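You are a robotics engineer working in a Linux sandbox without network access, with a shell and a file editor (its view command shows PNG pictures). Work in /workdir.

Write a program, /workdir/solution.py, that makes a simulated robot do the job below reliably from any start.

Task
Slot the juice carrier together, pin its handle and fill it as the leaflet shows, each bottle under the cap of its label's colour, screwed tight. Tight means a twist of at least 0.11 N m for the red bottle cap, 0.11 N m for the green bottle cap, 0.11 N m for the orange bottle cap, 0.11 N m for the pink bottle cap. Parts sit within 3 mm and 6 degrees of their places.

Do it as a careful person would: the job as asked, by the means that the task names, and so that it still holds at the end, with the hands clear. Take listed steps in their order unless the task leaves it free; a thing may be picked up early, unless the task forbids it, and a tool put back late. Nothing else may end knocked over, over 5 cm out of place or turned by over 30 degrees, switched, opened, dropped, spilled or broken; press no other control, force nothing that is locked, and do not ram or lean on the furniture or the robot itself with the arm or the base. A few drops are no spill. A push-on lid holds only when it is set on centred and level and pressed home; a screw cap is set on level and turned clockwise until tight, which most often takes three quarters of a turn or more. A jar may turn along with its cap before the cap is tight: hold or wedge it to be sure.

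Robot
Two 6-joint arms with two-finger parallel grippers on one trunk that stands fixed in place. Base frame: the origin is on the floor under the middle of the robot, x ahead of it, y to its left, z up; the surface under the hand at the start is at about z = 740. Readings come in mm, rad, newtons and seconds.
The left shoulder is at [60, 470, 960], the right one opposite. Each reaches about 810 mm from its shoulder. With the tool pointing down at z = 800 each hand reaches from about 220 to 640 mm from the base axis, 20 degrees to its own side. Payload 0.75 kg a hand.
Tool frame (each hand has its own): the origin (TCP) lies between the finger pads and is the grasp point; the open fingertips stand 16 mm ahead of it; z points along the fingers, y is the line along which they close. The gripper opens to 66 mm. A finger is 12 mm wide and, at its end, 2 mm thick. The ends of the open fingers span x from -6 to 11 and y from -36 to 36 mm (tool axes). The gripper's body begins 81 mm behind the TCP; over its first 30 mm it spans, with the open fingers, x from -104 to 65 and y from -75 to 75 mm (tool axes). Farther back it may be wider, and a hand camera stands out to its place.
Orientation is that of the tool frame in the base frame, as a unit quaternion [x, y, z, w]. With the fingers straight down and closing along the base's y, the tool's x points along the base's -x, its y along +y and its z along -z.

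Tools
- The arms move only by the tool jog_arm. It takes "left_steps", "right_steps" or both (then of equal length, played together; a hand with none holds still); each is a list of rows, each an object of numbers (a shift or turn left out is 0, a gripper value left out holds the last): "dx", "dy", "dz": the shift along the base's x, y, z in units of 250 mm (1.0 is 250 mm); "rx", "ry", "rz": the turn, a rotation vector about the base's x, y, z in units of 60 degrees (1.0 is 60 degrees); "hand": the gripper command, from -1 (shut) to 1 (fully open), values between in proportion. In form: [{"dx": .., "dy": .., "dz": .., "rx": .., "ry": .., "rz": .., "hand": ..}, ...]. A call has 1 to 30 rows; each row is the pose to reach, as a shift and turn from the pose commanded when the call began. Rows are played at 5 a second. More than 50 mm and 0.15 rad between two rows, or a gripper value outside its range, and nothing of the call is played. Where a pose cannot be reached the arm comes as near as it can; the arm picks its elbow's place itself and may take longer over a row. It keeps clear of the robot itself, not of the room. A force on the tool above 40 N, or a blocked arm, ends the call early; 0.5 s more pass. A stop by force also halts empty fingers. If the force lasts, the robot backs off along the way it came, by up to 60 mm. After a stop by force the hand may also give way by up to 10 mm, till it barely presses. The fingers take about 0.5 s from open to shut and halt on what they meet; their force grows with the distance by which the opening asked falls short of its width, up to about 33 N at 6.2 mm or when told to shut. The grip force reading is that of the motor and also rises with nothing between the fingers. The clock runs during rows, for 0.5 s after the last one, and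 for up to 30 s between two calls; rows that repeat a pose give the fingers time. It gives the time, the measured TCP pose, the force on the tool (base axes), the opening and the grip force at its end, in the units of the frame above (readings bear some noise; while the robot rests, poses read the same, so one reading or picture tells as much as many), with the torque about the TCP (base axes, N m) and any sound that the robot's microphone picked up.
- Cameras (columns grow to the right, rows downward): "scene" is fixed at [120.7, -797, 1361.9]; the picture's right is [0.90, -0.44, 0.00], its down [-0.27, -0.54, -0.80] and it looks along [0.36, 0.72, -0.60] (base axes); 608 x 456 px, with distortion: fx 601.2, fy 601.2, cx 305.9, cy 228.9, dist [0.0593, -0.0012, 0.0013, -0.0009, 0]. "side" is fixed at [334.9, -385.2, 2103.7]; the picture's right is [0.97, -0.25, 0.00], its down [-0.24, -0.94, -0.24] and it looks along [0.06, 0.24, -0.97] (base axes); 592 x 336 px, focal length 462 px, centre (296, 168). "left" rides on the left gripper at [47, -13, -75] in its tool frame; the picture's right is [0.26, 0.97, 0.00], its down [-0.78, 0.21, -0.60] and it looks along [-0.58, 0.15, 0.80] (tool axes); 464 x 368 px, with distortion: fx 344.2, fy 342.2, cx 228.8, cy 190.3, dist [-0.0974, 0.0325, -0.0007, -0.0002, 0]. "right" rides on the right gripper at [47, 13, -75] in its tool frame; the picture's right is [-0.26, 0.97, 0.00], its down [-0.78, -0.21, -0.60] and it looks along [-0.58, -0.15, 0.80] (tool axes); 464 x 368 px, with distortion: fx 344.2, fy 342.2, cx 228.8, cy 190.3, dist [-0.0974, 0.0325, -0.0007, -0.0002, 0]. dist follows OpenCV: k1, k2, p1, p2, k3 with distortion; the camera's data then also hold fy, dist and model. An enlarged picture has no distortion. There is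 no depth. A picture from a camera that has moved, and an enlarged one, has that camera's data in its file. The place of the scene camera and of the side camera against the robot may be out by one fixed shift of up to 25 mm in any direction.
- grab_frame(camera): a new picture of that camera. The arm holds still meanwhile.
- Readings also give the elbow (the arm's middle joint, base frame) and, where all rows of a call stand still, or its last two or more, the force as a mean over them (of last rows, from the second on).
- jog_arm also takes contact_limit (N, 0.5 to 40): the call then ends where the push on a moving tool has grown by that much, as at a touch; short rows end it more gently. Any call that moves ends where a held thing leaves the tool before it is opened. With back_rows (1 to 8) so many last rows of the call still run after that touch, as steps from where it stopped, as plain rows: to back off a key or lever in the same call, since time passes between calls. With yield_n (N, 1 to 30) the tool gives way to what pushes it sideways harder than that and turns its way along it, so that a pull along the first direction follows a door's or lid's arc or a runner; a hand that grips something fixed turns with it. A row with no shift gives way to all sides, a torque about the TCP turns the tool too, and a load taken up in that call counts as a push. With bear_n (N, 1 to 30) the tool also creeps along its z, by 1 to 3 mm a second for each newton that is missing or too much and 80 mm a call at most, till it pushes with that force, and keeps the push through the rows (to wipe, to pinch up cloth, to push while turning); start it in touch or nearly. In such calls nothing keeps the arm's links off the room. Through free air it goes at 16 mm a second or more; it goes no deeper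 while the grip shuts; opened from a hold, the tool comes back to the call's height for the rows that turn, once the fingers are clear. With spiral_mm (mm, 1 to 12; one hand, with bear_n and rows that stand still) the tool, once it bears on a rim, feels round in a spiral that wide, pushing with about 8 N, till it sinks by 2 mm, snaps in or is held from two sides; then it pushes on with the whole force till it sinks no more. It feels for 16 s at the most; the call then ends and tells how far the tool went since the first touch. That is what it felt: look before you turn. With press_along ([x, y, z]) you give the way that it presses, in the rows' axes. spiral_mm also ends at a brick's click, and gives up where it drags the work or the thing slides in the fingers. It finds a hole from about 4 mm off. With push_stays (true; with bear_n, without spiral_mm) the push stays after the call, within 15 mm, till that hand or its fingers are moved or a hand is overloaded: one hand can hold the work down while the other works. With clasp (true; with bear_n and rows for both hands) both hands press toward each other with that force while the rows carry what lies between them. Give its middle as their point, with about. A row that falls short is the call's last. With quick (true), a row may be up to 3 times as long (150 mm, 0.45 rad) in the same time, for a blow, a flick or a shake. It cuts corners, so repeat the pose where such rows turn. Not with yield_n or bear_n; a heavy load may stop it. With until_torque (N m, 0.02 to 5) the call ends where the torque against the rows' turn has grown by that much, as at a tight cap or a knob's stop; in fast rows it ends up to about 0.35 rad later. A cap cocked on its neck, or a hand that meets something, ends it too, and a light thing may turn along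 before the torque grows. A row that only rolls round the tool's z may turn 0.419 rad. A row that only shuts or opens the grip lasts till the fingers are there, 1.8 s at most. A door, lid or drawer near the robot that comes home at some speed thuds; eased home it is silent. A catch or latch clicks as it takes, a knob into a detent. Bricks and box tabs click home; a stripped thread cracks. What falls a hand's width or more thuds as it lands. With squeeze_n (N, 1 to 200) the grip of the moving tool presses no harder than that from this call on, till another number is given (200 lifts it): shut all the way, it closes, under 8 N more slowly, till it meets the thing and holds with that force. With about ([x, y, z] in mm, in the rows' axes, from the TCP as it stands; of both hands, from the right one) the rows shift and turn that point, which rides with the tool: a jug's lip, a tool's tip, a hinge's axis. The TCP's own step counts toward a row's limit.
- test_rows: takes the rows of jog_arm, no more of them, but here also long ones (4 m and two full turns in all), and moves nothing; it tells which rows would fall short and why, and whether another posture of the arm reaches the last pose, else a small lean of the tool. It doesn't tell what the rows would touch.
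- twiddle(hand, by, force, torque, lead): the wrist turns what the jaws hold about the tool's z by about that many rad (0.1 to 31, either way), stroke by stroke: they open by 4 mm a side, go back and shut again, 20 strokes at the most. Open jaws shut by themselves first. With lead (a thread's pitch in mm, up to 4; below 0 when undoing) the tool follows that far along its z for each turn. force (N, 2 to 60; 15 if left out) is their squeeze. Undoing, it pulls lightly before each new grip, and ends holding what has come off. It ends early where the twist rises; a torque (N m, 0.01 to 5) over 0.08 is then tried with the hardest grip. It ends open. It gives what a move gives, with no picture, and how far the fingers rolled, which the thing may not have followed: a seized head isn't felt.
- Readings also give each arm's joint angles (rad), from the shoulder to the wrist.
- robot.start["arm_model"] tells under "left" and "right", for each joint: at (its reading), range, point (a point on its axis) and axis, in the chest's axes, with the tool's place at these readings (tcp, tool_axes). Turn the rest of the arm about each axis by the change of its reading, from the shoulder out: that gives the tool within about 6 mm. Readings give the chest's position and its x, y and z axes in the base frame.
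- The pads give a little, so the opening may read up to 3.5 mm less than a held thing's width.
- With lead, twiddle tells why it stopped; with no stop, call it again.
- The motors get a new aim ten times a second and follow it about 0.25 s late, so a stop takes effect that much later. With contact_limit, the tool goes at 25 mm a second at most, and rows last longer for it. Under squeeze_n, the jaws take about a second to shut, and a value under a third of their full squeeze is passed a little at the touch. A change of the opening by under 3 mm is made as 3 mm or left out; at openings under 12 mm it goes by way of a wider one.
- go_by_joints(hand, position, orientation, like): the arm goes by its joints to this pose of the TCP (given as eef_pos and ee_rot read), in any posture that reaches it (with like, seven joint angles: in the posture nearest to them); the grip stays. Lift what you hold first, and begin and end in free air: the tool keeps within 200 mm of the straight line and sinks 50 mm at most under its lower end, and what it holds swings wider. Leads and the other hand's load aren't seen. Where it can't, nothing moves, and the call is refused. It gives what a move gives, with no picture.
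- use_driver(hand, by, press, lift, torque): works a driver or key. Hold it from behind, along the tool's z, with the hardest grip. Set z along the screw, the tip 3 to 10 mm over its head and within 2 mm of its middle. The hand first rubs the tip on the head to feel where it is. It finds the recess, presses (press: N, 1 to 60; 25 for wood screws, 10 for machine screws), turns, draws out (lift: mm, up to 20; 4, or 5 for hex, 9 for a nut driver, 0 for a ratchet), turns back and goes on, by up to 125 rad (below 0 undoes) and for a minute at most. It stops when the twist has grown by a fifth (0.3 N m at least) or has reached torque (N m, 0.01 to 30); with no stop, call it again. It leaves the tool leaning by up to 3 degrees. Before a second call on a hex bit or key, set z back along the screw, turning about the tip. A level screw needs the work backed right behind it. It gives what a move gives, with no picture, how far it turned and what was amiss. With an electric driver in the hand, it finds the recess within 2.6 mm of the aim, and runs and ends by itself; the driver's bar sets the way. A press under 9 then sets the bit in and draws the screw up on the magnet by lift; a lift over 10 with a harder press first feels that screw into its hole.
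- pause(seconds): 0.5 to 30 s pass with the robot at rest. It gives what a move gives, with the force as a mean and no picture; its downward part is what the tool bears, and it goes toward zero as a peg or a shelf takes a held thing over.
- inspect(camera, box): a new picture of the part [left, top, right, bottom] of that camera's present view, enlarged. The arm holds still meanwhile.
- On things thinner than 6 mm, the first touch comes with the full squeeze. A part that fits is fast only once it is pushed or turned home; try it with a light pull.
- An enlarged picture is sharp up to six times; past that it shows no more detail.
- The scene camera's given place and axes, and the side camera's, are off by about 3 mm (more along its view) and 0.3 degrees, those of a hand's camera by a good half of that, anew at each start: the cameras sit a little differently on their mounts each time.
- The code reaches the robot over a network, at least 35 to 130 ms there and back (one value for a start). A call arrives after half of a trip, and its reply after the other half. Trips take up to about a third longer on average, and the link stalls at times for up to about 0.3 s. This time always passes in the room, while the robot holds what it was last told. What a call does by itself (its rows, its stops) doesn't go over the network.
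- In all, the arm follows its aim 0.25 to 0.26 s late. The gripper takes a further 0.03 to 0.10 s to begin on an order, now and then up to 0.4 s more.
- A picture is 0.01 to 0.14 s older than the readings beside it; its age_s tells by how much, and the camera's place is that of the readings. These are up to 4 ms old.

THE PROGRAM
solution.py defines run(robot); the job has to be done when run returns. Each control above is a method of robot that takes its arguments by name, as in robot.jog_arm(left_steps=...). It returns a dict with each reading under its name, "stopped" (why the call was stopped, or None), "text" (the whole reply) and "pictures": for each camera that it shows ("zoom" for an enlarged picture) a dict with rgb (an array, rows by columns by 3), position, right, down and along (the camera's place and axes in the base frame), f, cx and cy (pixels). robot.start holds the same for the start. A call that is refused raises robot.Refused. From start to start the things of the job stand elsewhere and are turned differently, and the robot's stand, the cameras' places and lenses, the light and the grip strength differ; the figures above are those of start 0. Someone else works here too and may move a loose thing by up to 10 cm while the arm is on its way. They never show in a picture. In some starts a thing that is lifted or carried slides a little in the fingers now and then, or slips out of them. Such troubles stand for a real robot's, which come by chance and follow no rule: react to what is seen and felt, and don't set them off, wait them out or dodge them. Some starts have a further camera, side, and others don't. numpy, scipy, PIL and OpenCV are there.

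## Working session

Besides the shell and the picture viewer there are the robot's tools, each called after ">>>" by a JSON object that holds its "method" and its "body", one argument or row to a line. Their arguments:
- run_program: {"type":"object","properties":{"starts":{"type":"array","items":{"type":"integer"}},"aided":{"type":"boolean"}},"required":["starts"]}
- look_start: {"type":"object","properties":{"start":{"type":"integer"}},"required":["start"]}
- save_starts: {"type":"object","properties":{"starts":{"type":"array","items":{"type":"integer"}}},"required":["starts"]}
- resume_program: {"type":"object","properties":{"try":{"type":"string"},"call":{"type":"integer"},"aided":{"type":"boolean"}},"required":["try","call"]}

Start 0 reads:
time_s: 0.0
left_eef_pos: [278.8, 75.8, 1060.1]
left_ee_rot: [0.002, 1.0, 0.007, -0.003]
left_ft_force: [0.6, 0.1, -0.5]
left_moment: [0.03, 0.07, 0.0]
left_gripper_width: 66.1
left_gripper_force: 0.2
left_joint angles: [1.065, 0.34, 0.0, 1.108, 0.0, 1.709, 1.061]
left_elbow: [136.0, 333.1, 1223.1]
right_eef_pos: [359.4, -212.0, 998.3]
right_ee_rot: [-0.002, 1.0, -0.005, -0.005]
right_ft_force: [-0.3, -0.2, -0.9]
right_moment: [0.02, -0.03, 0.04]
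right_gripper_width: 66.1
right_gripper_force: 0.2
right_joint angles: [0.712, 0.145, 0.0, 1.593, 0.0, 1.417, 0.707]
right_elbow: [137.8, -402.8, 1248.3]
chest position: [0.1, -0.1, 959.9]
chest axes: [[1.0, 0.0, 0.0], [0.0, 1.0, 0.0], [0.0, 0.0, 1.0]]
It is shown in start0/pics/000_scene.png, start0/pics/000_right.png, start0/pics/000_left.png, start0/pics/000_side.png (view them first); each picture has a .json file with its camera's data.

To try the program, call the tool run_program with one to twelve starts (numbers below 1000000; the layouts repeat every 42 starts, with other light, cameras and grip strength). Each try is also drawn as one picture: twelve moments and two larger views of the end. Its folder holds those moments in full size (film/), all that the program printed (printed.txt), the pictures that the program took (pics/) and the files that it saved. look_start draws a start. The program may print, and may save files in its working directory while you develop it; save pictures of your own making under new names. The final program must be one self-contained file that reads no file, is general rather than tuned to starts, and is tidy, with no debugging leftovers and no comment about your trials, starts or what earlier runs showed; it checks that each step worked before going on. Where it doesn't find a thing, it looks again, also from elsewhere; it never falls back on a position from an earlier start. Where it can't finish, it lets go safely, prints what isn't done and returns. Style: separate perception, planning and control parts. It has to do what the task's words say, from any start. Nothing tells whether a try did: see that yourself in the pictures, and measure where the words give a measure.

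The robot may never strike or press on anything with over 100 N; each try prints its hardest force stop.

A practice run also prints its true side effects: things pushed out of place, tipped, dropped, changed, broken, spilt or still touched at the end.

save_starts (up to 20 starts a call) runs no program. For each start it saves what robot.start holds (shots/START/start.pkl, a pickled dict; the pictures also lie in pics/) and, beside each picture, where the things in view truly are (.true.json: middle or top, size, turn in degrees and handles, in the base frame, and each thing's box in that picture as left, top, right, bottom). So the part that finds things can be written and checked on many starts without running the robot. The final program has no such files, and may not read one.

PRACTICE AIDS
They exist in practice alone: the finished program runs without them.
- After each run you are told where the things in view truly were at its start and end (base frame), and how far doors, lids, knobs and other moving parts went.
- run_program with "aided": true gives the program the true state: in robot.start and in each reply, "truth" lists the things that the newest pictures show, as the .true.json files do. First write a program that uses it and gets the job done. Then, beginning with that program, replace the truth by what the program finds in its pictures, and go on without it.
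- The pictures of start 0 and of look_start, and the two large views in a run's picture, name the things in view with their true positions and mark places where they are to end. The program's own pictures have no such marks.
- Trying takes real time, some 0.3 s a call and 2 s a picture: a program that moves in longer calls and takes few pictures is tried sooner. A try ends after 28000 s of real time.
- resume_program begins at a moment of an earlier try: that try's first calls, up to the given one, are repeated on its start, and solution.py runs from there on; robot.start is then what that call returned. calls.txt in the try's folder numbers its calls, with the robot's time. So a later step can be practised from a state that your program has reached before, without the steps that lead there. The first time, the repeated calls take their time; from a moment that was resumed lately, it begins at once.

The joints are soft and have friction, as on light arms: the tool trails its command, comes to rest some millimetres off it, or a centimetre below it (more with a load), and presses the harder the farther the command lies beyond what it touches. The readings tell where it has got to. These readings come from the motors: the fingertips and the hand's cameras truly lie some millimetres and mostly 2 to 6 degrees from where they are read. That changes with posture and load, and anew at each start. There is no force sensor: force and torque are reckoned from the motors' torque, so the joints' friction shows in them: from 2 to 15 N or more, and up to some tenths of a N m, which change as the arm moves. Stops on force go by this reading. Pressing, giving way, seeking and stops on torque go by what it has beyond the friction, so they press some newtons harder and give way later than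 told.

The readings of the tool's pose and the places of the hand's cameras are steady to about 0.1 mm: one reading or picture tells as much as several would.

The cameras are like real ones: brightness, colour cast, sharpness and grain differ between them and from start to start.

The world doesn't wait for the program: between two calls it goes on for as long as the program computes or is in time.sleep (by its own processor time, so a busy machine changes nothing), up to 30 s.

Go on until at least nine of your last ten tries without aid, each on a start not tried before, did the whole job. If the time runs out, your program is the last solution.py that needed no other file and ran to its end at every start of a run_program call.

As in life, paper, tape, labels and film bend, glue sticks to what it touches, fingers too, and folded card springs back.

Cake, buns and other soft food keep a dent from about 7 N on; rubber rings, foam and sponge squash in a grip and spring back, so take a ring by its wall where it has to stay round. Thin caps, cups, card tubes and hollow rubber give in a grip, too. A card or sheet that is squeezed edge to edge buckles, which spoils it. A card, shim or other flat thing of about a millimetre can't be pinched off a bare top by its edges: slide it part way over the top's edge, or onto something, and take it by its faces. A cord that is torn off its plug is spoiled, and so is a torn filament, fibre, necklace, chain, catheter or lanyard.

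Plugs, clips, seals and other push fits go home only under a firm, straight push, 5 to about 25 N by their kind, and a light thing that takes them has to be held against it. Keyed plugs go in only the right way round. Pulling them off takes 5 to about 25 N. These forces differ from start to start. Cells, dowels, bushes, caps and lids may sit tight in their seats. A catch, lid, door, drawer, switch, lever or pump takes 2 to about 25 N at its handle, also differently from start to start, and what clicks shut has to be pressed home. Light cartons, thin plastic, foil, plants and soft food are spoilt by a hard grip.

```bash
cd /workdir; ls -laR . | head -50; cat start0/pics/*.json; nproc; free -g; python3 -V; pip list 2>/dev/null | head -50
```

```text
.:
total 16
drwxr-xr-x  4 agent agent 4096 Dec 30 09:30 .
drwxr-xr-x 22 root  root  4096 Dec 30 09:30 ..
drwxr-xr-x  2 agent agent 4096 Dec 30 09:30 pics
drwxr-xr-x  3 agent agent 4096 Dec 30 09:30 start0

./pics:
total 8
drwxr-xr-x 2 agent agent 4096 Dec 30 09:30 .
drwxr-xr-x 4 agent agent 4096 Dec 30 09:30 ..

./start0:
total 12
drwxr-xr-x 3 agent agent 4096 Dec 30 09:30 .
drwxr-xr-x 4 agent agent 4096 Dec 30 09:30 ..
drwxr-xr-x 2 agent agent 4096 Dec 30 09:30 pics

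./start0/pics:
total 1216
drwxr-xr-x 2 agent agent   4096 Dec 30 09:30 .
drwxr-xr-x 3 agent agent   4096 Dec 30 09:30 ..
-rw-r--r-- 1 agent agent    275 Jan  1  1970 000_left.json
-rw-r--r-- 1 agent agent 227508 Jan  1  1970 000_left.png
-rw-r--r-- 1 agent agent    278 Jan  1  1970 000_right.json
-rw-r--r-- 1 agent agent 246543 Jan  1  1970 000_right.png
-rw-r--r-- 1 agent agent    275 Jan  1  1970 000_scene.json
-rw-r--r-- 1 agent agent 424119 Jan  1  1970 000_scene.png
-rw-r--r-- 1 agent agent    197 Jan  1  1970 000_side.json
-rw-r--r-- 1 agent agent 311436 Jan  1  1970 000_side.png
{"position": [232.1, 62.8, 1136.8], "right": [-0.2524, 0.9675, 0.0162], "down": [0.7803, 0.1936, 0.5947], "along": [0.5723, 0.1628, -0.8038], "f": 344.2, "cx": 228.8, "cy": 190.3, "fy": 342.2, "dist": [-0.0974, 0.0325, -0.0007, -0.0002, 0], "model": "radial", "age_s": 0.101}{"position": [311.8, -198.6, 1075.2], "right": [0.2534, 0.9673, -0.0118], "down": [0.7825, -0.1977, 0.5904], "along": [0.5688, -0.1588, -0.807], "f": 344.2, "cx": 228.8, "cy": 190.3, "fy": 342.2, "dist": [-0.0974, 0.0325, -0.0007, -0.0002, 0], "model": "radial", "age_s": 0.096}{"position": [120.7, -797.0, 1361.9], "right": [0.8962, -0.4436, 0.0], "down": [-0.2655, -0.5363, -0.8012], "along": [0.3555, 0.718, -0.5984], "f": 601.2, "cx": 305.9, "cy": 228.9, "fy": 601.2, "dist": [0.0593, -0.0012, 0.0013, -0.0009, 0], "model": "radial", "age_s": 0.094}{"position": [334.9, -385.2, 2103.7], "right": [0.9681, -0.2507, 0.0], "down": [-0.2431, -0.9386, -0.2446], "along": [0.0613, 0.2368, -0.9696], "f": 461.6, "cx": 296.0, "cy": 168.0, "age_s": 0.094}2
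               total        used        free      shared  buff/cache   available
Mem:               3           0           3           0           0           3
Swap:              0           0           0
Python 3.13.15
```

View /workdir/start0/pics/000_scene.png

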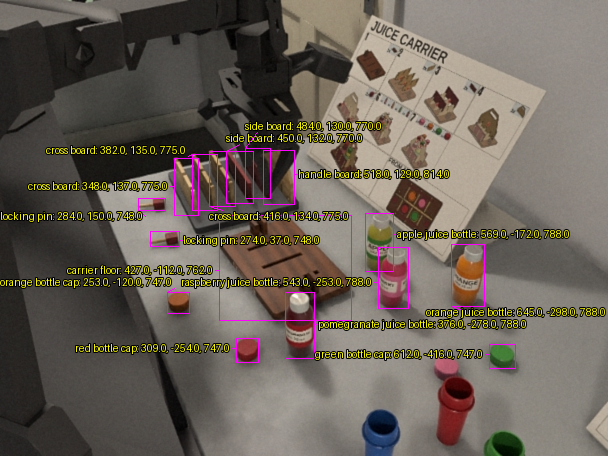

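View /workdir/start0/pics/000_right.png

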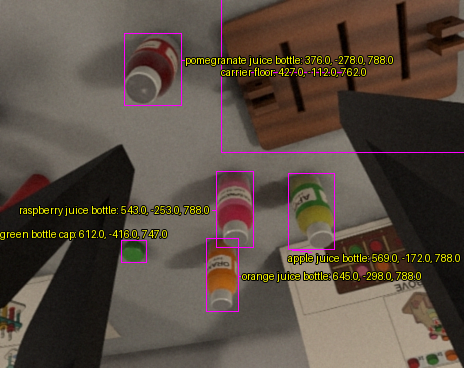

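View /workdir/start0/pics/000_left.png

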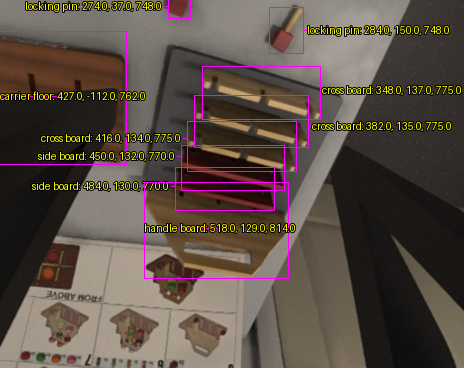

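View /workdir/start0/pics/000_side.png

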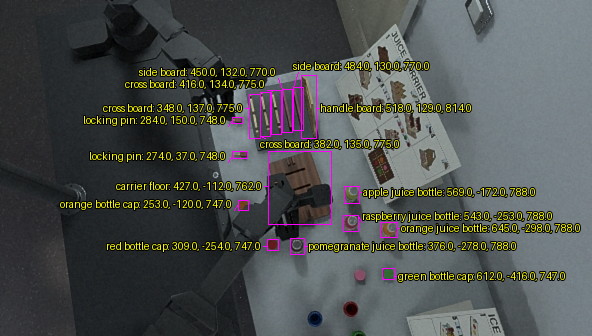

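>>> {"method": "save_starts", "body": {
  "starts": [0,1,2,3,4,5,6,7,8,9,10,11,12,13,14,15,16,17,18,19]
}}

```text
shots/0: start.pkl, pics/000_scene.true.json, pics/000_right.true.json, pics/000_left.true.json, pics/000_side.true.json
shots/1: start.pkl, pics/000_scene.true.json, pics/000_right.true.json, pics/000_left.true.json, pics/000_side.true.json
shots/2: start.pkl, pics/000_scene.true.json, pics/000_right.true.json, pics/000_left.true.json, pics/000_side.true.json
shots/3: start.pkl, pics/000_scene.true.json, pics/000_right.true.json, pics/000_left.true.json, pics/000_side.true.json
shots/4: start.pkl, pics/000_scene.true.json, pics/000_right.true.json, pics/000_left.true.json, pics/000_side.true.json
shots/5: start.pkl, pics/000_scene.true.json, pics/000_right.true.json, pics/000_left.true.json, pics/000_side.true.json
shots/6: start.pkl, pics/000_scene.true.json, pics/000_right.true.json, pics/000_left.true.json, pics/000_side.true.json
shots/7: start.pkl, pics/000_scene.true.json, pics/000_right.true.json, pics/000_left.true.json, pics/000_side.true.json
shots/8: start.pkl, pics/000_scene.true.json, pics/000_right.true.json, pics/000_left.true.json, pics/000_side.true.json
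shots/9: start.pkl, pics/000_scene.true.json, pics/000_right.true.json, pics/000_left.true.json, pics/000_side.true.json
shots/10: start.pkl, pics/000_scene.true.json, pics/000_right.true.json, pics/000_left.true.json, pics/000_side.true.json
shots/11: start.pkl, pics/000_scene.true.json, pics/000_right.true.json, pics/000_left.true.json, pics/000_side.true.json
shots/12: start.pkl, pics/000_scene.true.json, pics/000_right.true.json, pics/000_left.true.json, pics/000_side.true.json
shots/13: start.pkl, pics/000_scene.true.json, pics/000_right.true.json, pics/000_left.true.json, pics/000_side.true.json
shots/14: start.pkl, pics/000_scene.true.json, pics/000_right.true.json, pics/000_left.true.json, pics/000_side.true.json
shots/15: start.pkl, pics/000_scene.true.json, pics/000_right.true.json, pics/000_left.true.json, pics/000_side.true.json
shots/16: start.pkl, pics/000_scene.true.json, pics/000_right.true.json, pics/000_left.true.json, pics/000_side.true.json
shots/17: start.pkl, pics/000_scene.true.json, pics/000_right.true.json, pics/000_left.true.json, pics/000_side.true.json
shots/18: start.pkl, pics/000_scene.true.json, pics/000_right.true.json, pics/000_left.true.json, pics/000_side.true.json
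shots/19: start.pkl, pics/000_scene.true.json, pics/000_right.true.json, pics/000_left.true.json, pics/000_side.true.json
```

>>> {"method": "save_starts", "body": {
  "starts": [20,21,22,23,24,25,26,27,28,29,30,31]
}}

```text
shots/20: start.pkl, pics/000_scene.true.json, pics/000_right.true.json, pics/000_left.true.json, pics/000_side.true.json
shots/21: start.pkl, pics/000_scene.true.json, pics/000_right.true.json, pics/000_left.true.json, pics/000_side.true.json
shots/22: start.pkl, pics/000_scene.true.json, pics/000_right.true.json, pics/000_left.true.json, pics/000_side.true.json
shots/23: start.pkl, pics/000_scene.true.json, pics/000_right.true.json, pics/000_left.true.json, pics/000_side.true.json
shots/24: start.pkl, pics/000_scene.true.json, pics/000_right.true.json, pics/000_left.true.json, pics/000_side.true.json
shots/25: start.pkl, pics/000_scene.true.json, pics/000_right.true.json, pics/000_left.true.json, pics/000_side.true.json
shots/26: start.pkl, pics/000_scene.true.json, pics/000_right.true.json, pics/000_left.true.json, pics/000_side.true.json
shots/27: start.pkl, pics/000_scene.true.json, pics/000_right.true.json, pics/000_left.true.json, pics/000_side.true.json
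shots/28: start.pkl, pics/000_scene.true.json, pics/000_right.true.json, pics/000_left.true.json, pics/000_side.true.json
shots/29: start.pkl, pics/000_scene.true.json, pics/000_right.true.json, pics/000_left.true.json, pics/000_side.true.json
shots/30: start.pkl, pics/000_scene.true.json, pics/000_right.true.json, pics/000_left.true.json, pics/000_side.true.json
shots/31: start.pkl, pics/000_scene.true.json, pics/000_right.true.json, pics/000_left.true.json, pics/000_side.true.json
```

```bash
cd /workdir; mkdir -p v; cat > mont.py <<'E'
import sys,cv2,numpy as np
def mont(files,out,cols=3,scale=1.0,labels=None):
    ims=[cv2.imread(f) if isinstance(f,str) else f for f in files]
    ims=[cv2.resize(i,None,fx=scale,fy=scale,interpolation=cv2.INTER_AREA if scale<1 else cv2.INTER_CUBIC) if scale!=1 else i for i in ims]
    h=max(i.shape[0] for i in ims);w=max(i.shape[1] for i in ims)
    rows=(len(ims)+cols-1)//cols
    M=np.zeros((rows*h,cols*w,3),np.uint8)
    for k,i in enumerate(ims):
        r,c=divmod(k,cols);M[r*h:r*h+i.shape[0],c*w:c*w+i.shape[1]]=i
        l=labels[k] if labels else (files[k][-28:] if isinstance(files[k],str) else '')
        cv2.putText(M,l,(c*w+3,r*h+12),0,0.4,(0,255,255),1)
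    cv2.imwrite(out,M)
if __name__=='__main__':
    mont(sys.argv[4:],sys.argv[1],int(sys.argv[2]),float(sys.argv[3]))
E
python3 mont.py v/a.png 3 1 shots/{0,1,2,3,4,5,6,7,8}/pics/000_scene.png
```

```text
(no output)
```

View /workdir/v/a.png

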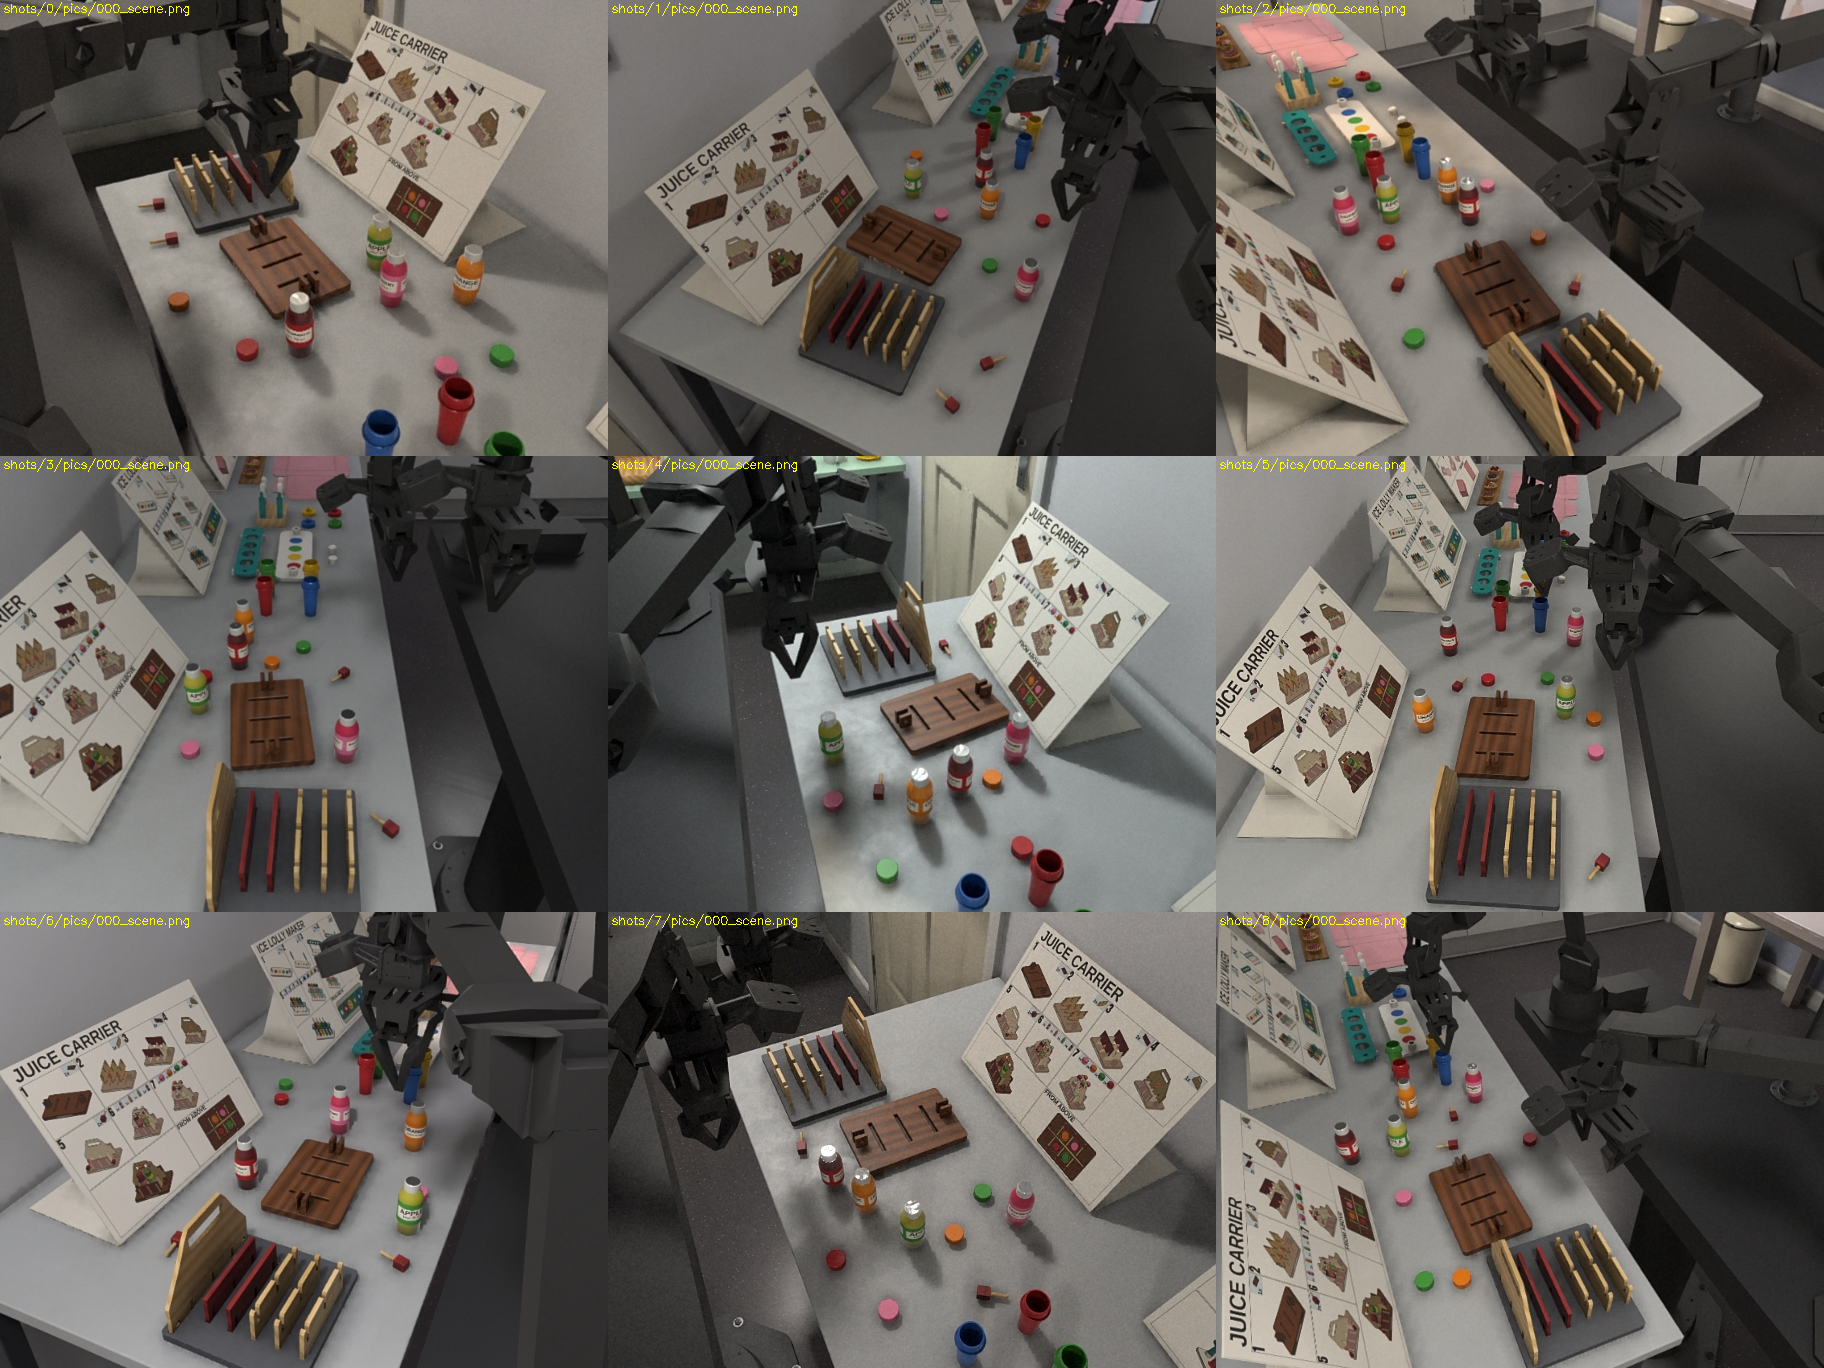

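```bash
cd /workdir; cat > lay.py <<'E'
import json,glob,pickle
def things(s):
    out=[]
    for f in glob.glob(f'shots/{s}/pics/*.true.json'):
        for t in json.load(open(f))['things']:
            if not any(o['name']==t['name'] and o['centre']==t['centre'] for o in out): out.append(t)
    return out
if __name__=='__main__':
  for s in range(32):
    T=things(s); st=pickle.load(open(f'shots/{s}/start.pkl','rb'))
    print(s,'side' in st, st['scene']['position'],st['scene']['rgb'].shape,st['scene']['f'],st['left']['rgb'].shape,st['left']['f'],st['left_eef_pos'],st['right_eef_pos'])
    print('   ',' | '.join(f"{t['name'].split()[0][:4]}{t['name'].split()[-1][0]} {t['centre'][0]:.0f},{t['centre'][1]:.0f}"+(f",{t['centre'][2]:.0f} y{t['yaw']:.0f}" if t['name'].split()[-1] in('floor','pin') or 'handle' in t['name'] else '') for t in sorted(T,key=lambda t:t['name'].split()[::-1]) if 'side' not in t['name']))
E
python3 lay.py
cat > solution.py <<'E'
def run(robot):
    for cam,box in [('scene',[305,10,550,262]),('scene',[340,10,450,110]),('scene',[410,40,545,160]),('scene',[310,80,420,180]),('scene',[375,150,475,250]),('scene',[215,205,355,325]),('scene',[160,140,305,235]),('scene',[130,185,200,255]),('scene',[355,205,495,315]),('left',[140,40,350,290]),('right',[215,0,464,160]),('right',[110,20,200,115])]:
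        r=robot.inspect(camera=cam,box=box)
        print({k:(v if k!='rgb' else v.shape) for k,v in r['pictures']['zoom'].items()}, r['text'])
    print(robot.start.keys()); print(r.keys())
    print(robot.start.get('truth'))
    print(dir(robot))
E
```

```text
Traceback (most recent call last):
  File "/workdir/lay.py", line 11, in <module>
    print(s,'side' in st, st['scene']['position'],st['scene']['rgb'].shape,st['scene']['f'],st['left']['rgb'].shape,st['left']['f'],st['left_eef_pos'],st['right_eef_pos'])
                          ~~^^^^^^^^^
KeyError: 'scene'
```

>>> {"method": "run_program", "body": {
  "starts": [0],
  "aided": true
}}

```text
start 0: the program ran to its end; ended at 1 s after 12 calls; force stops 0; side effects: none; picture: runs/003_start0/film.png
truly, at the start (base frame, mm): carrier floor middle [427.0, -112.0, 762.0], turned -86.0 degrees; cross board middle [348.0, 137.0, 775.0], turned -93.0 degrees; cross board middle [382.0, 135.0, 775.0], turned -93.0 degrees; cross board middle [416.0, 134.0, 775.0], turned -93.0 degrees; side board middle [450.0, 132.0, 770.0], turned -93.0 degrees; side board middle [484.0, 130.0, 770.0], turned -93.0 degrees; handle board middle [518.0, 129.0, 814.0], turned -93.0 degrees; locking pin middle [284.0, 150.0, 748.0], turned 75.0 degrees; locking pin middle [274.0, 37.0, 748.0], turned 81.0 degrees; pomegranate juice bottle middle [376.0, -278.0, 788.0], turned -139.0 degrees; apple juice bottle middle [569.0, -172.0, 788.0], turned -121.0 degrees; orange juice bottle middle [645.0, -298.0, 788.0], turned 25.0 degrees; raspberry juice bottle middle [543.0, -253.0, 788.0], turned -7.0 degrees; red bottle cap middle [309.0, -254.0, 747.0], turned 153.0 degrees; green bottle cap middle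 [612.0, -416.0, 747.0], turned 26.0 degrees; orange bottle cap middle [253.0, -120.0, 747.0], turned 63.0 degrees
truly, at the end (base frame, mm): carrier floor middle [427.0, -112.0, 762.0], turned -86.0 degrees; cross board middle [348.0, 137.0, 775.0], turned -93.0 degrees; cross board middle [382.0, 135.0, 775.0], turned -93.0 degrees; cross board middle [416.0, 134.0, 775.0], turned -93.0 degrees; side board middle [450.0, 132.0, 770.0], turned -93.0 degrees; side board middle [484.0, 130.0, 770.0], turned -93.0 degrees; handle board middle [518.0, 129.0, 814.0], turned -93.0 degrees; locking pin middle [284.0, 150.0, 748.0], turned 75.0 degrees; locking pin middle [274.0, 37.0, 748.0], turned 81.0 degrees; pomegranate juice bottle middle [376.0, -278.0, 788.0], turned -139.0 degrees; apple juice bottle middle [569.0, -172.0, 788.0], turned -121.0 degrees; orange juice bottle middle [645.0, -298.0, 788.0], turned 25.0 degrees; raspberry juice bottle middle [543.0, -253.0, 788.0], turned -7.0 degrees; red bottle cap middle [309.0, -254.0, 747.0], turned 153.0 degrees; green bottle cap middle [612.0, -416.0, 747.0], turned 26.0 degrees; orange bottle cap middle [253.0, -120.0, 747.0], turned 63.0 degrees
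5.0, 804.0]}, {'name': 'cross board', 'centre': [382.0, 135.0, 775.0], 'size': [126.0, 6.0, 58.0], 'yaw': -93.0, 'tilt': 0, 'foot_top_z': [745.0, 804.0]}, {'name': 'cross board', 'centre': [416.0, 134.0, 775.0], 'size': [126.0, 6.0, 58.0], 'yaw': -93.0, 'tilt': 0, 'foot_top_z': [745.0, 804.0]}, {'name': 'side board', 'centre': [450.0, 132.0, 770.0], 'size': [126.0, 6.0, 50.0], 'yaw': -93.0, 'tilt': 0, 'foot_top_z': [745.0, 795.0]}, {'name': 'side board', 'centre': [484.0, 130.0, 770.0], 'size': [126.0, 6.0, 50.0], 'yaw': -93.0, 'tilt': 0, 'foot_top_z': [745.0, 795.0]}, {'name': 'handle board', 'centre': [518.0, 129.0, 814.0], 'size': [192.0, 6.0, 138.0], 'yaw': -93.0, 'tilt': 0, 'foot_top_z': [745.0, 883.0]}, {'name': 'locking pin', 'centre': [284.0, 150.0, 748.0], 'size': [16.0, 47.0, 16.0], 'yaw': 75.0, 'tilt': 0, 'foot_top_z': [740.0, 756.0]}, {'name': 'locking pin', 'centre': [274.0, 37.0, 748.0], 'size': [16.0, 47.0, 16.0], 'yaw': 81.0, 'tilt': 0, 'foot_top_z': [740.0, 756.0]}, {'name': 'pomegranate juice bottle', 'centre': [376.0, -278.0, 788.0], 'size': [38.0, 38.0, 96.0], 'yaw': -139.0, 'tilt': 0, 'foot_top_z': [740.0, 835.0]}, {'name': 'apple juice bottle', 'centre': [569.0, -172.0, 788.0], 'size': [38.0, 38.0, 96.0], 'yaw': -121.0, 'tilt': 0, 'foot_top_z': [740.0, 835.0]}, {'name': 'orange juice bottle', 'centre': [645.0, -298.0, 788.0], 'size': [38.0, 38.0, 96.0], 'yaw': 25.0, 'tilt': 0, 'foot_top_z': [740.0, 835.0]}, {'name': 'raspberry juice bottle', 'centre': [543.0, -253.0, 788.0], 'size': [38.0, 38.0, 96.0], 'yaw': -7.0, 'tilt': 0, 'foot_top_z': [740.0, 835.0]}, {'name': 'red bottle cap', 'centre': [309.0, -254.0, 747.0], 'size': [30.0, 30.0, 15.0], 'yaw': 153.0, 'tilt': 0, 'foot_top_z': [740.0, 755.0]}, {'name': 'green bottle cap', 'centre': [612.0, -416.0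, 747.0], 'size': [30.0, 30.0, 15.0], 'yaw': 26.0, 'tilt': 0, 'foot_top_z': [740.0, 755.0]}, {'name': 'orange bottle cap', 'centre': [253.0, -120.0, 747.0], 'size': [30.0, 30.0, 15.0], 'yaw': 63.0, 'tilt': 0, 'foot_top_z': [740.0, 755.0]}]
['Refused', '__class__', '__delattr__', '__dict__', '__dir__', '__doc__', '__eq__', '__firstlineno__', '__format__', '__ge__', '__getattr__', '__getattribute__', '__getstate__', '__gt__', '__hash__', '__init__', '__init_subclass__', '__le__', '__lt__', '__module__', '__ne__', '__new__', '__reduce__', '__reduce_ex__', '__repr__', '__setattr__', '__sizeof__', '__static_attributes__', '__str__', '__subclasshook__', '__weakref__', '_answer', '_n', 'start']
```

```bash
cd /workdir; sed -i "s/st=pickle.load(open(f'shots\/{s}\/start.pkl','rb'))/st=pickle.load(open(f'shots\/{s}\/start.pkl','rb')); st.update(st.get('pictures',{}))/" lay.py; python3 -c "
import pickle
s=pickle.load(open('shots/0/start.pkl','rb'));print(list(s.keys()))"; python3 lay.py; ls -R runs/003_start0; head -c 2500 runs/003_start0/printed.txt
```

```text
['stopped', 'text', 'time_s', 'left_eef_pos', 'left_ee_rot', 'left_ft_force', 'left_moment', 'left_gripper_width', 'left_gripper_force', 'left_joint angles', 'left_elbow', 'right_eef_pos', 'right_ee_rot', 'right_ft_force', 'right_moment', 'right_gripper_width', 'right_gripper_force', 'right_joint angles', 'right_elbow', 'chest position', 'chest axes', 'pictures', 'arm_model']
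0 True [ 120.7 -797.  1361.9] (456, 608, 3) 601.2 (368, 464, 3) 344.2 [278.8, 75.8, 1060.1] [359.4, -212.0, 998.3]
    crosb 348,137 | crosb 382,135 | crosb 416,134 | handb 518,129,814 y-93 | applb 569,-172 | oranb 645,-298 | pomeb 376,-278 | raspb 543,-253 | greec 612,-416 | oranc 253,-120 | redc 309,-254 | carrf 427,-112,762 y-86 | lockp 284,150,748 y75 | lockp 274,37,748 y81
1 True [ 238.4  659.5 1527.4] (456, 608, 3) 514.3 (368, 464, 3) 344.2 [260.0, 126.6, 1085.6] [322.6, -143.0, 1047.4]
    crosb 441,222 | crosb 475,223 | crosb 509,224 | handb 611,228,814 y-88 | applb 616,-128 | oranb 439,-137 | pomeb 485,-231 | raspb 306,40 | greec 385,4 | oranc 666,-252 | redc 324,-164 | carrf 565,24,762 y175 | lockp 357,299,748 y-111 | lockp 309,201,748 y138
2 True [ 788.1  676.4 1394.2] (456, 608, 3) 549.4 (368, 464, 3) 344.2 [426.9, 338.4, 994.4] [343.9, -75.3, 992.3]
    crosb 387,330 | crosb 421,330 | crosb 455,330 | handb 557,331,814 y-90 | applb 542,-178 | oranb 418,-173 | pomeb 415,-91 | raspb 620,-186 | greec 627,126 | oranc 337,29 | redc 579,-108 | carrf 473,105,762 y-94 | lockp 595,-4,748 y136 | lockp 348,163,748 y131
3 True [ 458.5  697.7 1392.6] (456, 608, 3) 529.9 (368, 464, 3) 344.2 [260.5, 124.2, 1080.4] [343.6, -77.9, 995.2]
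    crosb 414,279 | crosb 448,278 | crosb 482,278 | handb 584,277,814 y-91 | applb 672,-13 | oranb 610,-223 | pomeb 613,-139 | raspb 412,97 | greec 488,-193 | oranc 549,-140 | redc 676,-93 | carrf 541,28,762 y-83 | lockp 416,-101,748 y-43 | lockp 362,232,748 y-134
4 True [ 249.3 -549.3 1383. ] (456, 608, 3) 508.6 (368, 464, 3) 344.2 [341.3, 240.5, 1006.2] [280.1, -68.6, 1059.0]
    crosb 379,295 | crosb 413,296 | crosb 447,297 | handb 549,301,814 y-88 | applb 321,51 | oranb 419,-109 | pomeb 492,-87 | raspb 609,-51 | greec 346,-184 | oranc 550,-87 | redc 537,-212 | carrf 536,85,762 y-171 | lockp 376,-40,748 y-22 | lockp 612,268,748 y-178
5 True [ 366.2  633.4 1453.1] (456, 608, 3) 498.5 (368, 464, 3) 344.2 [275.7, 86.3, 1079.8] [367.3, -197.6, 1011.9]
    crosb 341,178 | crosb 375,177 | crosb 409,177 | handb 511,175,814 y-91 | applb 317,-128 | oranb 597,-75 | pomeb 587,-326 | raspb 291,-378 | greec 354,-232 | oranc 258,-109 | redc 486,-221 | carrf 449,-52,762 y-91 | lockp 272,215,748 y-38 | lockp 545,-207,748 y155
6 True [ 119.3  699.4 1373.2] (456, 608, 3) 587.3 (368, 464, 3) 344.2 [276.9, 82.7, 1065.3] [378.8, -174.1, 998.2]
    crosb 315,230 | crosb 349,230 | crosb 383,230 | handb 485,229,814 y-90 | applb 267,0 | oranb 321,-222 | pomeb 553,7 | raspb 471,-217 | greec 644,-329 | oranc 337,-285 | redc 624,-267 | carrf 437,-43,762 y-87 | lockp 265,80,748 y-106 | lockp 578,190,748 y2
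7 True [ 311.5 -504.6 1510. ] (456, 608, 3) 538.8 (368, 464, 3) 344.2 [379.3, 173.7, 996.5] [278.6, -74.4, 1079.2]
    crosb 397,278 | crosb 431,278 | crosb 465,278 | handb 567,278,814 y-90 | applb 487,-133 | oranb 443,-44 | pomeb 410,21 | raspb 657,-175 | greec 630,-110 | oranc 548,-159 | redc 363,-119 | carrf 566,74,762 y179 | lockp 388,128,748 y-16 | lockp 553,-271,748 y-124
8 True [ 621.   549.9 1495.7] (456, 608, 3) 496.8 (368, 464, 3) 344.2 [332.0, 119.9, 982.3] [458.6, -269.3, 977.3]
    crosb 315,185 | crosb 349,184 | crosb 383,184 | handb 485,182,814 y-91 | applb 576,-237 | oranb 532,-348 | pomeb 676,-253 | raspb 379,-343 | greec 605,83 | oranc 546,103 | redc 314,-162 | carrf 469,-43,762 y-86 | lockp 485,-210,748 y-103 | lockp 444,-309,748 y177
9 True [ 248.8  586.5 1362.9] (456, 608, 3) 497.2 (368, 464, 3) 344.2 [277.8, 78.2, 1067.8] [311.6, -166.6, 1083.5]
    crosb 380,181 | crosb 414,182 | crosb 448,182 | handb 550,184,814 y-89 | applb 318,-55 | oranb 344,-373 | pomeb 726,-289 | raspb 545,-282 | greec 590,-353 | oranc 364,-138 | redc 305,-163 | carrf 492,-85,762 y-95 | lockp 443,-264,748 y-179 | lockp 625,37,748 y-18
10 True [ 286.5 -509.7 1472.1] (456, 608, 3) 496.5 (368, 464, 3) 344.2 [305.1, 179.7, 1065.4] [278.3, -75.6, 1058.7]
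    crosb 343,343 | crosb 377,340 | crosb 411,337 | handb 512,328,814 y-95 | applb 581,84 | oranb 510,-131 | pomeb 311,-131 | raspb 306,-57 | greec 445,-92 | oranc 426,-209 | redc 558,-41 | carrf 446,94,762 y-94 | lockp 572,180,748 y176 | lockp 278,58,748 y-101
11 True [ 636.   506.4 1559.8] (456, 608, 3) 439.9 (368, 464, 3) 344.2 [351.9, 225.5, 1079.3] [326.9, -131.9, 1040.7]
    crosb 328,294 | crosb 362,296 | crosb 396,297 | handb 498,302,814 y-87 | applb 512,98 | oranb 489,-219 | pomeb 301,-178 | raspb 396,-177 | greec 520,-148 | oranc 580,-142 | redc 447,-115 | carrf 370,49,762 y-92 | lockp 262,-114,748 y-131 | lockp 232,134,748 y-92
12 True [ 224.6 -571.1 1454.6] (456, 608, 3) 477.9 (368, 464, 3) 344.2 [321.2, 147.0, 1016.8] [268.6, -105.8, 1070.2]
    crosb 320,238 | crosb 354,237 | crosb 388,236 | handb 490,232,814 y-92 | applb 458,-180 | oranb 532,-287 | pomeb 532,-201 | raspb 552,-48 | greec 311,-85 | oranc 467,-260 | redc 400,-185 | carrf 440,5,762 y-90 | lockp 555,135,748 y151 | lockp 287,63,748 y169
13 True [ 223.5  714.7 1344.9] (456, 608, 3) 510.8 (368, 464, 3) 344.2 [323.8, 140.7, 996.3] [265.2, -114.1, 1067.2]
    crosb 378,294 | crosb 411,291 | crosb 445,287 | handb 547,276,814 y-96 | applb 560,100 | oranb 301,-1 | pomeb 642,-206 | raspb 362,-127 | greec 311,64 | oranc 315,-287 | redc 292,-71 | carrf 441,31,762 y-88 | lockp 421,-156,748 y-161 | lockp 317,140,748 y150
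14 True [ 395.8 -752.2 1342.8] (456, 608, 3) 519.1 (368, 464, 3) 344.2 [337.1, 103.3, 1042.7] [371.7, -281.2, 1014.0]
    crosb 442,193 | crosb 476,193 | crosb 510,193 | handb 612,192,814 y-90 | applb 509,-273 | oranb 560,-345 | pomeb 638,-273 | raspb 444,-270 | greec 369,-323 | oranc 623,-350 | redc 386,-202 | carrf 569,-98,762 y-117 | lockp 368,126,748 y-119 | lockp 437,55,748 y-103
15 True [ 165.8 -804.1 1870.1] (456, 608, 3) 601.2 (368, 464, 3) 344.2 [332.0, 120.4, 1038.1] [369.0, -194.5, 1003.5]
    crosb 440,226 | crosb 474,227 | crosb 508,228 | handb 610,232,814 y-88 | applb 713,-303 | oranb 644,-178 | pomeb 590,-293 | raspb 374,-383 | greec 425,-167 | oranc 377,-225 | redc 528,-172 | carrf 559,-1,762 y-86 | lockp 422,-116,748 y63 | lockp 676,107,748 y115
16 True [ 355.3  450.  1567.3] (456, 608, 3) 465.2 (368, 464, 3) 344.2 [275.1, 86.9, 1059.8] [424.8, -263.5, 1019.9]
    crosb 462,190 | crosb 496,191 | crosb 530,192 | handb 632,194,814 y-89 | applb 302,-372 | oranb 338,-132 | pomeb 614,-157 | raspb 626,-327 | greec 343,-44 | oranc 569,-249 | redc 381,-199 | carrf 486,-45,762 y80 | lockp 649,-67,748 y-134 | lockp 507,-257,748 y134
17 True [ 743.2  277.3 1591.9] (456, 608, 3) 453.3 (368, 464, 3) 344.2 [286.3, 32.2, 1050.9] [340.9, -241.5, 1050.1]
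    crosb 410,92 | crosb 444,91 | crosb 478,91 | handb 580,89,814 y-91 | applb 587,-371 | oranb 369,-116 | pomeb 293,-298 | raspb 637,-152 | greec 549,-453 | oranc 606,-293 | redc 694,-435 | carrf 486,-137,762 y-93 | lockp 372,-522,748 y-174 | lockp 416,-367,748 y-102
18 True [ 409.8  764.2 1415.2] (456, 608, 3) 508.1 (368, 464, 3) 344.2 [360.4, 210.8, 1035.2] [343.1, -78.6, 1001.5]
    crosb 367,332 | crosb 401,332 | crosb 435,332 | handb 537,333,814 y-90 | applb 342,156 | oranb 592,-97 | pomeb 446,-119 | raspb 586,-195 | greec 383,65 | oranc 388,-73 | redc 338,-17 | carrf 510,68,762 y-93 | lockp 376,-133,748 y-5 | lockp 309,-181,748 y14
19 True [  63.4  739.6 1376.1] (456, 608, 3) 601.2 (368, 464, 3) 344.2 [357.2, 215.7, 1032.7] [270.3, -101.2, 1067.5]
    crosb 264,277 | crosb 298,281 | crosb 332,285 | handb 433,298,814 y-83 | applb 566,95 | oranb 580,-43 | pomeb 462,-140 | raspb 562,-205 | greec 318,-121 | oranc 303,20 | redc 587,-314 | carrf 438,30,762 y-85 | lockp 293,-53,748 y-60 | lockp 268,-248,748 y-48
20 True [ 161.9  723.3 1365.5] (456, 608, 3) 582.4 (368, 464, 3) 344.2 [313.3, 163.5, 1074.8] [343.2, -78.9, 984.1]
    crosb 358,296 | crosb 391,294 | crosb 425,292 | handb 527,286,814 y-93 | applb 308,18 | oranb 364,-205 | pomeb 403,-136 | raspb 618,173 | greec 625,15 | oranc 590,-274 | redc 510,-208 | carrf 505,49,762 y-91 | lockp 331,113,748 y-61 | lockp 625,-51,748 y-178
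21 True [ 589.7 -696.3 1432.6] (456, 608, 3) 499.6 (368, 464, 3) 344.2 [346.9, 58.9, 984.7] [344.2, -236.2, 1074.9]
    crosb 295,147 | crosb 329,145 | crosb 363,144 | handb 465,139,814 y-93 | applb 510,-127 | oranb 593,-74 | pomeb 322,-299 | raspb 594,-157 | greec 251,-221 | oranc 487,-406 | redc 262,-3 | carrf 393,-103,762 y-93 | lockp 381,-278,748 y166 | lockp 488,-267,748 y117
22 True [ 628.5  415.5 1632.7] (456, 608, 3) 444.0 (368, 464, 3) 344.2 [337.9, 103.1, 1047.7] [379.0, -173.9, 991.3]
    crosb 316,235 | crosb 350,235 | crosb 384,235 | handb 486,236,814 y-90 | applb 440,-231 | oranb 334,-189 | pomeb 607,-349 | raspb 353,-265 | greec 284,-19 | oranc 576,-198 | redc 319,59 | carrf 527,-26,762 y-92 | lockp 279,-82,748 y-71 | lockp 383,0,748 y92
23 True [ 205.9 -577.5 1356.2] (456, 608, 3) 469.2 (368, 464, 3) 344.2 [368.7, 195.6, 1021.7] [321.0, -145.9, 1063.1]
    crosb 463,264 | crosb 497,265 | crosb 531,265 | handb 633,266,814 y-89 | applb 492,-132 | oranb 428,-156 | pomeb 574,-167 | raspb 558,-101 | greec 361,-261 | oranc 436,-271 | redc 391,157 | carrf 518,14,762 y-177 | lockp 380,-72,748 y-25 | lockp 342,107,748 y-32
24 True [ 702.9  296.9 1602. ] (456, 608, 3) 431.9 (368, 464, 3) 344.2 [349.6, 35.8, 954.0] [386.0, -255.0, 988.4]
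    crosb 307,153 | crosb 340,159 | crosb 374,165 | handb 474,183,814 y-80 | applb 485,-310 | oranb 527,-413 | pomeb 332,-369 | raspb 644,-300 | greec 210,-83 | oranc 251,-300 | redc 266,-199 | carrf 419,-63,762 y-162 | lockp 230,120,748 y163 | lockp 234,-256,748 y89
25 True [ 555.6  444.7 1598.2] (456, 608, 3) 456.3 (368, 464, 3) 344.2 [265.8, 113.5, 1064.9] [308.8, -170.8, 1078.3]
    crosb 300,242 | crosb 334,241 | crosb 368,241 | handb 470,240,814 y-91 | applb 544,-250 | oranb 575,-101 | pomeb 417,-247 | raspb 551,-324 | greec 348,-205 | oranc 483,-217 | redc 417,-148 | carrf 450,12,762 y-90 | lockp 276,-50,748 y-58 | lockp 321,30,748 y107
26 True [ 175.8  643.9 1348.6] (456, 608, 3) 531.8 (368, 464, 3) 344.2 [287.0, 27.2, 1036.5] [420.3, -305.4, 1020.5]
    crosb 406,183 | crosb 440,183 | crosb 474,183 | handb 576,184,814 y-90 | applb 622,-178 | oranb 616,-75 | pomeb 352,-409 | raspb 521,-250 | greec 603,-317 | oranc 386,-285 | redc 382,-36 | carrf 505,-64,762 y-92 | lockp 323,-289,748 y-68 | lockp 325,121,748 y78
27 True [ 444.  -590.4 1506.8] (456, 608, 3) 487.9 (368, 464, 3) 344.2 [469.7, 362.0, 1005.9] [279.8, -71.0, 1041.2]
    crosb 334,338 | crosb 368,340 | crosb 402,343 | handb 503,350,814 y-86 | applb 341,-150 | oranb 597,-263 | pomeb 283,-227 | raspb 562,-12 | greec 571,135 | oranc 259,12 | redc 424,-119 | carrf 433,80,762 y-95 | lockp 263,-49,748 y-103 | lockp 275,93,748 y-72
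28 True [ 674.4 -444.7 1516.3] (456, 608, 3) 454.3 (368, 464, 3) 344.2 [317.7, 153.4, 1046.0] [332.7, -117.8, 1029.3]
    crosb 284,298 | crosb 318,296 | crosb 352,295 | handb 454,290,814 y-93 | applb 205,-118 | oranb 458,-75 | pomeb 387,-252 | raspb 642,-140 | greec 302,-188 | oranc 567,-115 | redc 353,-117 | carrf 434,49,762 y9 | lockp 234,115,748 y108 | lockp 555,178,748 y3
29 True [ 186.4  665.1 1338.3] (456, 608, 3) 530.0 (368, 464, 3) 344.2 [376.7, 179.2, 996.4] [333.3, -114.0, 1042.7]
    crosb 322,231 | crosb 356,232 | crosb 390,234 | handb 492,238,814 y-88 | applb 297,-62 | oranb 439,-157 | pomeb 667,-178 | raspb 567,171 | greec 258,-215 | oranc 292,-294 | redc 329,-130 | carrf 440,5,762 y-90 | lockp 577,46,748 y-177 | lockp 325,32,748 y-60
30 True [ 574.9  519.6 1569.5] (456, 608, 3) 524.9 (368, 464, 3) 344.2 [328.7, 130.4, 1051.0] [371.5, -188.5, 1001.7]
    crosb 362,176 | crosb 396,180 | crosb 430,184 | handb 531,197,814 y-83 | applb 349,16 | oranb 555,-256 | pomeb 638,-99 | raspb 389,-228 | greec 316,-87 | oranc 636,-344 | redc 468,-277 | carrf 492,-55,762 y-88 | lockp 289,91,748 y7 | lockp 477,-204,748 y-76
31 True [   68.9 -1424.7  1722. ] (456, 608, 3) 601.2 (368, 464, 3) 344.2 [351.5, 11.8, 988.6] [471.5, -303.4, 979.7]
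    crosb 343,142 | crosb 377,143 | crosb 411,143 | handb 513,143,814 y-90 | applb 755,-352 | oranb 363,-379 | pomeb 532,-314 | raspb 431,-359 | greec 387,-276 | oranc 618,-367 | redc 696,-322 | carrf 483,-97,762 y-93 | lockp 351,-177,748 y-25 | lockp 483,-240,748 y118
runs/003_start0:
calls.txt
film
film.png
pics
printed.txt
solution.py

runs/003_start0/film:
00_0s.png
01_0s.png
02_0s.png
03_0s.png
04_0s.png
05_0s.png
06_1s.png
07_1s.png
08_1s.png
09_1s.png
10_1s.png
11_1s.png

runs/003_start0/pics:
000_left.json
000_left.png
000_right.json
000_right.png
000_scene.json
000_scene.png
000_side.json
000_side.png
001_zoom.json
001_zoom.png
002_zoom.json
002_zoom.png
003_zoom.json
003_zoom.png
004_zoom.json
004_zoom.png
005_zoom.json
005_zoom.png
006_zoom.json
006_zoom.png
007_zoom.json
007_zoom.png
008_zoom.json
008_zoom.png
009_zoom.json
009_zoom.png
010_zoom.json
010_zoom.png
011_zoom.json
011_zoom.png
012_zoom.json
012_zoom.png
{'position': array([ 120.7, -797. , 1361.9]), 'right': array([ 0.8962, -0.4436,  0.    ]), 'down': array([-0.2655, -0.5363, -0.8012]), 'along': array([ 0.3555,  0.718 , -0.5984]), 'f': 1089.9, 'cx': 85.3, 'cy': 394.3, 'age_s': 0.087, 'rgb': (454, 608, 3)} 1.81 times; it has an f, cx and cy of its own
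{'position': array([ 120.7, -797. , 1361.9]), 'right': array([ 0.8962, -0.4436,  0.    ]), 'down': array([-0.2655, -0.5363, -0.8012]), 'along': array([ 0.3555,  0.718 , -0.5984]), 'f': 2758.3, 'cx': -103.2, 'cy': 997.7, 'age_s': 0.114, 'rgb': (454, 608, 3)} 4.59 times; it has an f, cx and cy of its own
{'position': array([ 120.7, -797. , 1361.9]), 'right': array([ 0.8962, -0.4436,  0.    ]), 'down': array([-0.2655, -0.5363, -0.8012]), 'along': array([ 0.3555,  0.718 , -0.5984]), 'f': 2288.1, 'cx': -344.3, 'cy': 714.8, 'age_s': 0.107, 'rgb': (454, 608, 3)} 3.81 times; it has an f, cx and cy of its own
{'position': array([ 120.7, -797. , 1361.9]), 'right': array([ 0.8962, -0.4436,  0.    ]), 'down': array([-0.2655, -0.5363, -0.8012]), 'along': array([ 0.3555,  0.718 , -0.5984]), 'f': 2740.6, 'cx': 35.0, 'cy': 676.8, 'age_s': 0.1, 'rgb': (454, 608, 3)} 4.56 times; it has an f, cx and cy of its own
{'position': array([ 120.7, -797. , 1361.9]), 'right': array([ 0.8962, -0.4436,  0.    ]), 'down': array([-0.2655, -0.5363, -0.8012]), 'along': array([ 0.3555,  0.718 , -0.5984]), 'f': 2733.9, 'cx': -235.9, 'cy': 358.5, 'age_s': 0.093, 'rgb': (454, 608, 3)} 4.55 times; it has an f, cx and cy of its own
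{'position': array([ 120.7, -797. , 1361.9]), 'right': array([ 0.8962, -0.4436,  0.    ]), 'down': array([-0.2655, -0.5363, -0.8012]), 'along': array([ 0.3555,  0.718 , -0.5984]), 'f': 2280.4, 'cx': 382.8, 'cy': 90.5, 'age_s': 0.087, 'rgb': (454, 608, 3)} 3.79 times; it has an f, cx and cy of its own
{'position': array([ 120.7, -797. , 1361.9]), 'right': array([ 0.8962, -0.4436,  0.    ]), 'down': array([-0.2655, -0.5363, -0.8012]), 'along': array([ 0.3555,  0.718 , -0.5984]), 'f': 2531.4, 'cx': 611.6, 'cy': 401.3, 'age_s': 0.09, 'rgb': (454, 608, 3)} 4.21 times; it has an f, cx and cy of its own
{'position': array([ 120.7, -797. , 1361.9]), 'right': array([ 0.8962, -0.4436,  0.    ]), 'down': array([-0.2655, -0.5363, -0.8012]), 'along': array([ 0.3555,  0.718 , -0.5984]), 'f': 3909.7, 'cx': 1216.1, 'cy': 284.9, 'age_s': 0.117, 'rgb': (454, 608, 3)} 6.50 times; it has an f, cx and cy of its own
{'position': array([ 120.7, -797. , 1361.9]), 'right': array([ 0.8962, -0.4436
```

```bash
cd /workdir; P=runs/003_start0/pics; python3 mont.py v/a.png 3 1 $P/00{1,2,3,4,5,6}_zoom.png;  python3 mont.py v/b.png 3 1 $P/00{7,8,9}_zoom.png $P/01{0,1,2}_zoom.png
```

```text
(no output)
```

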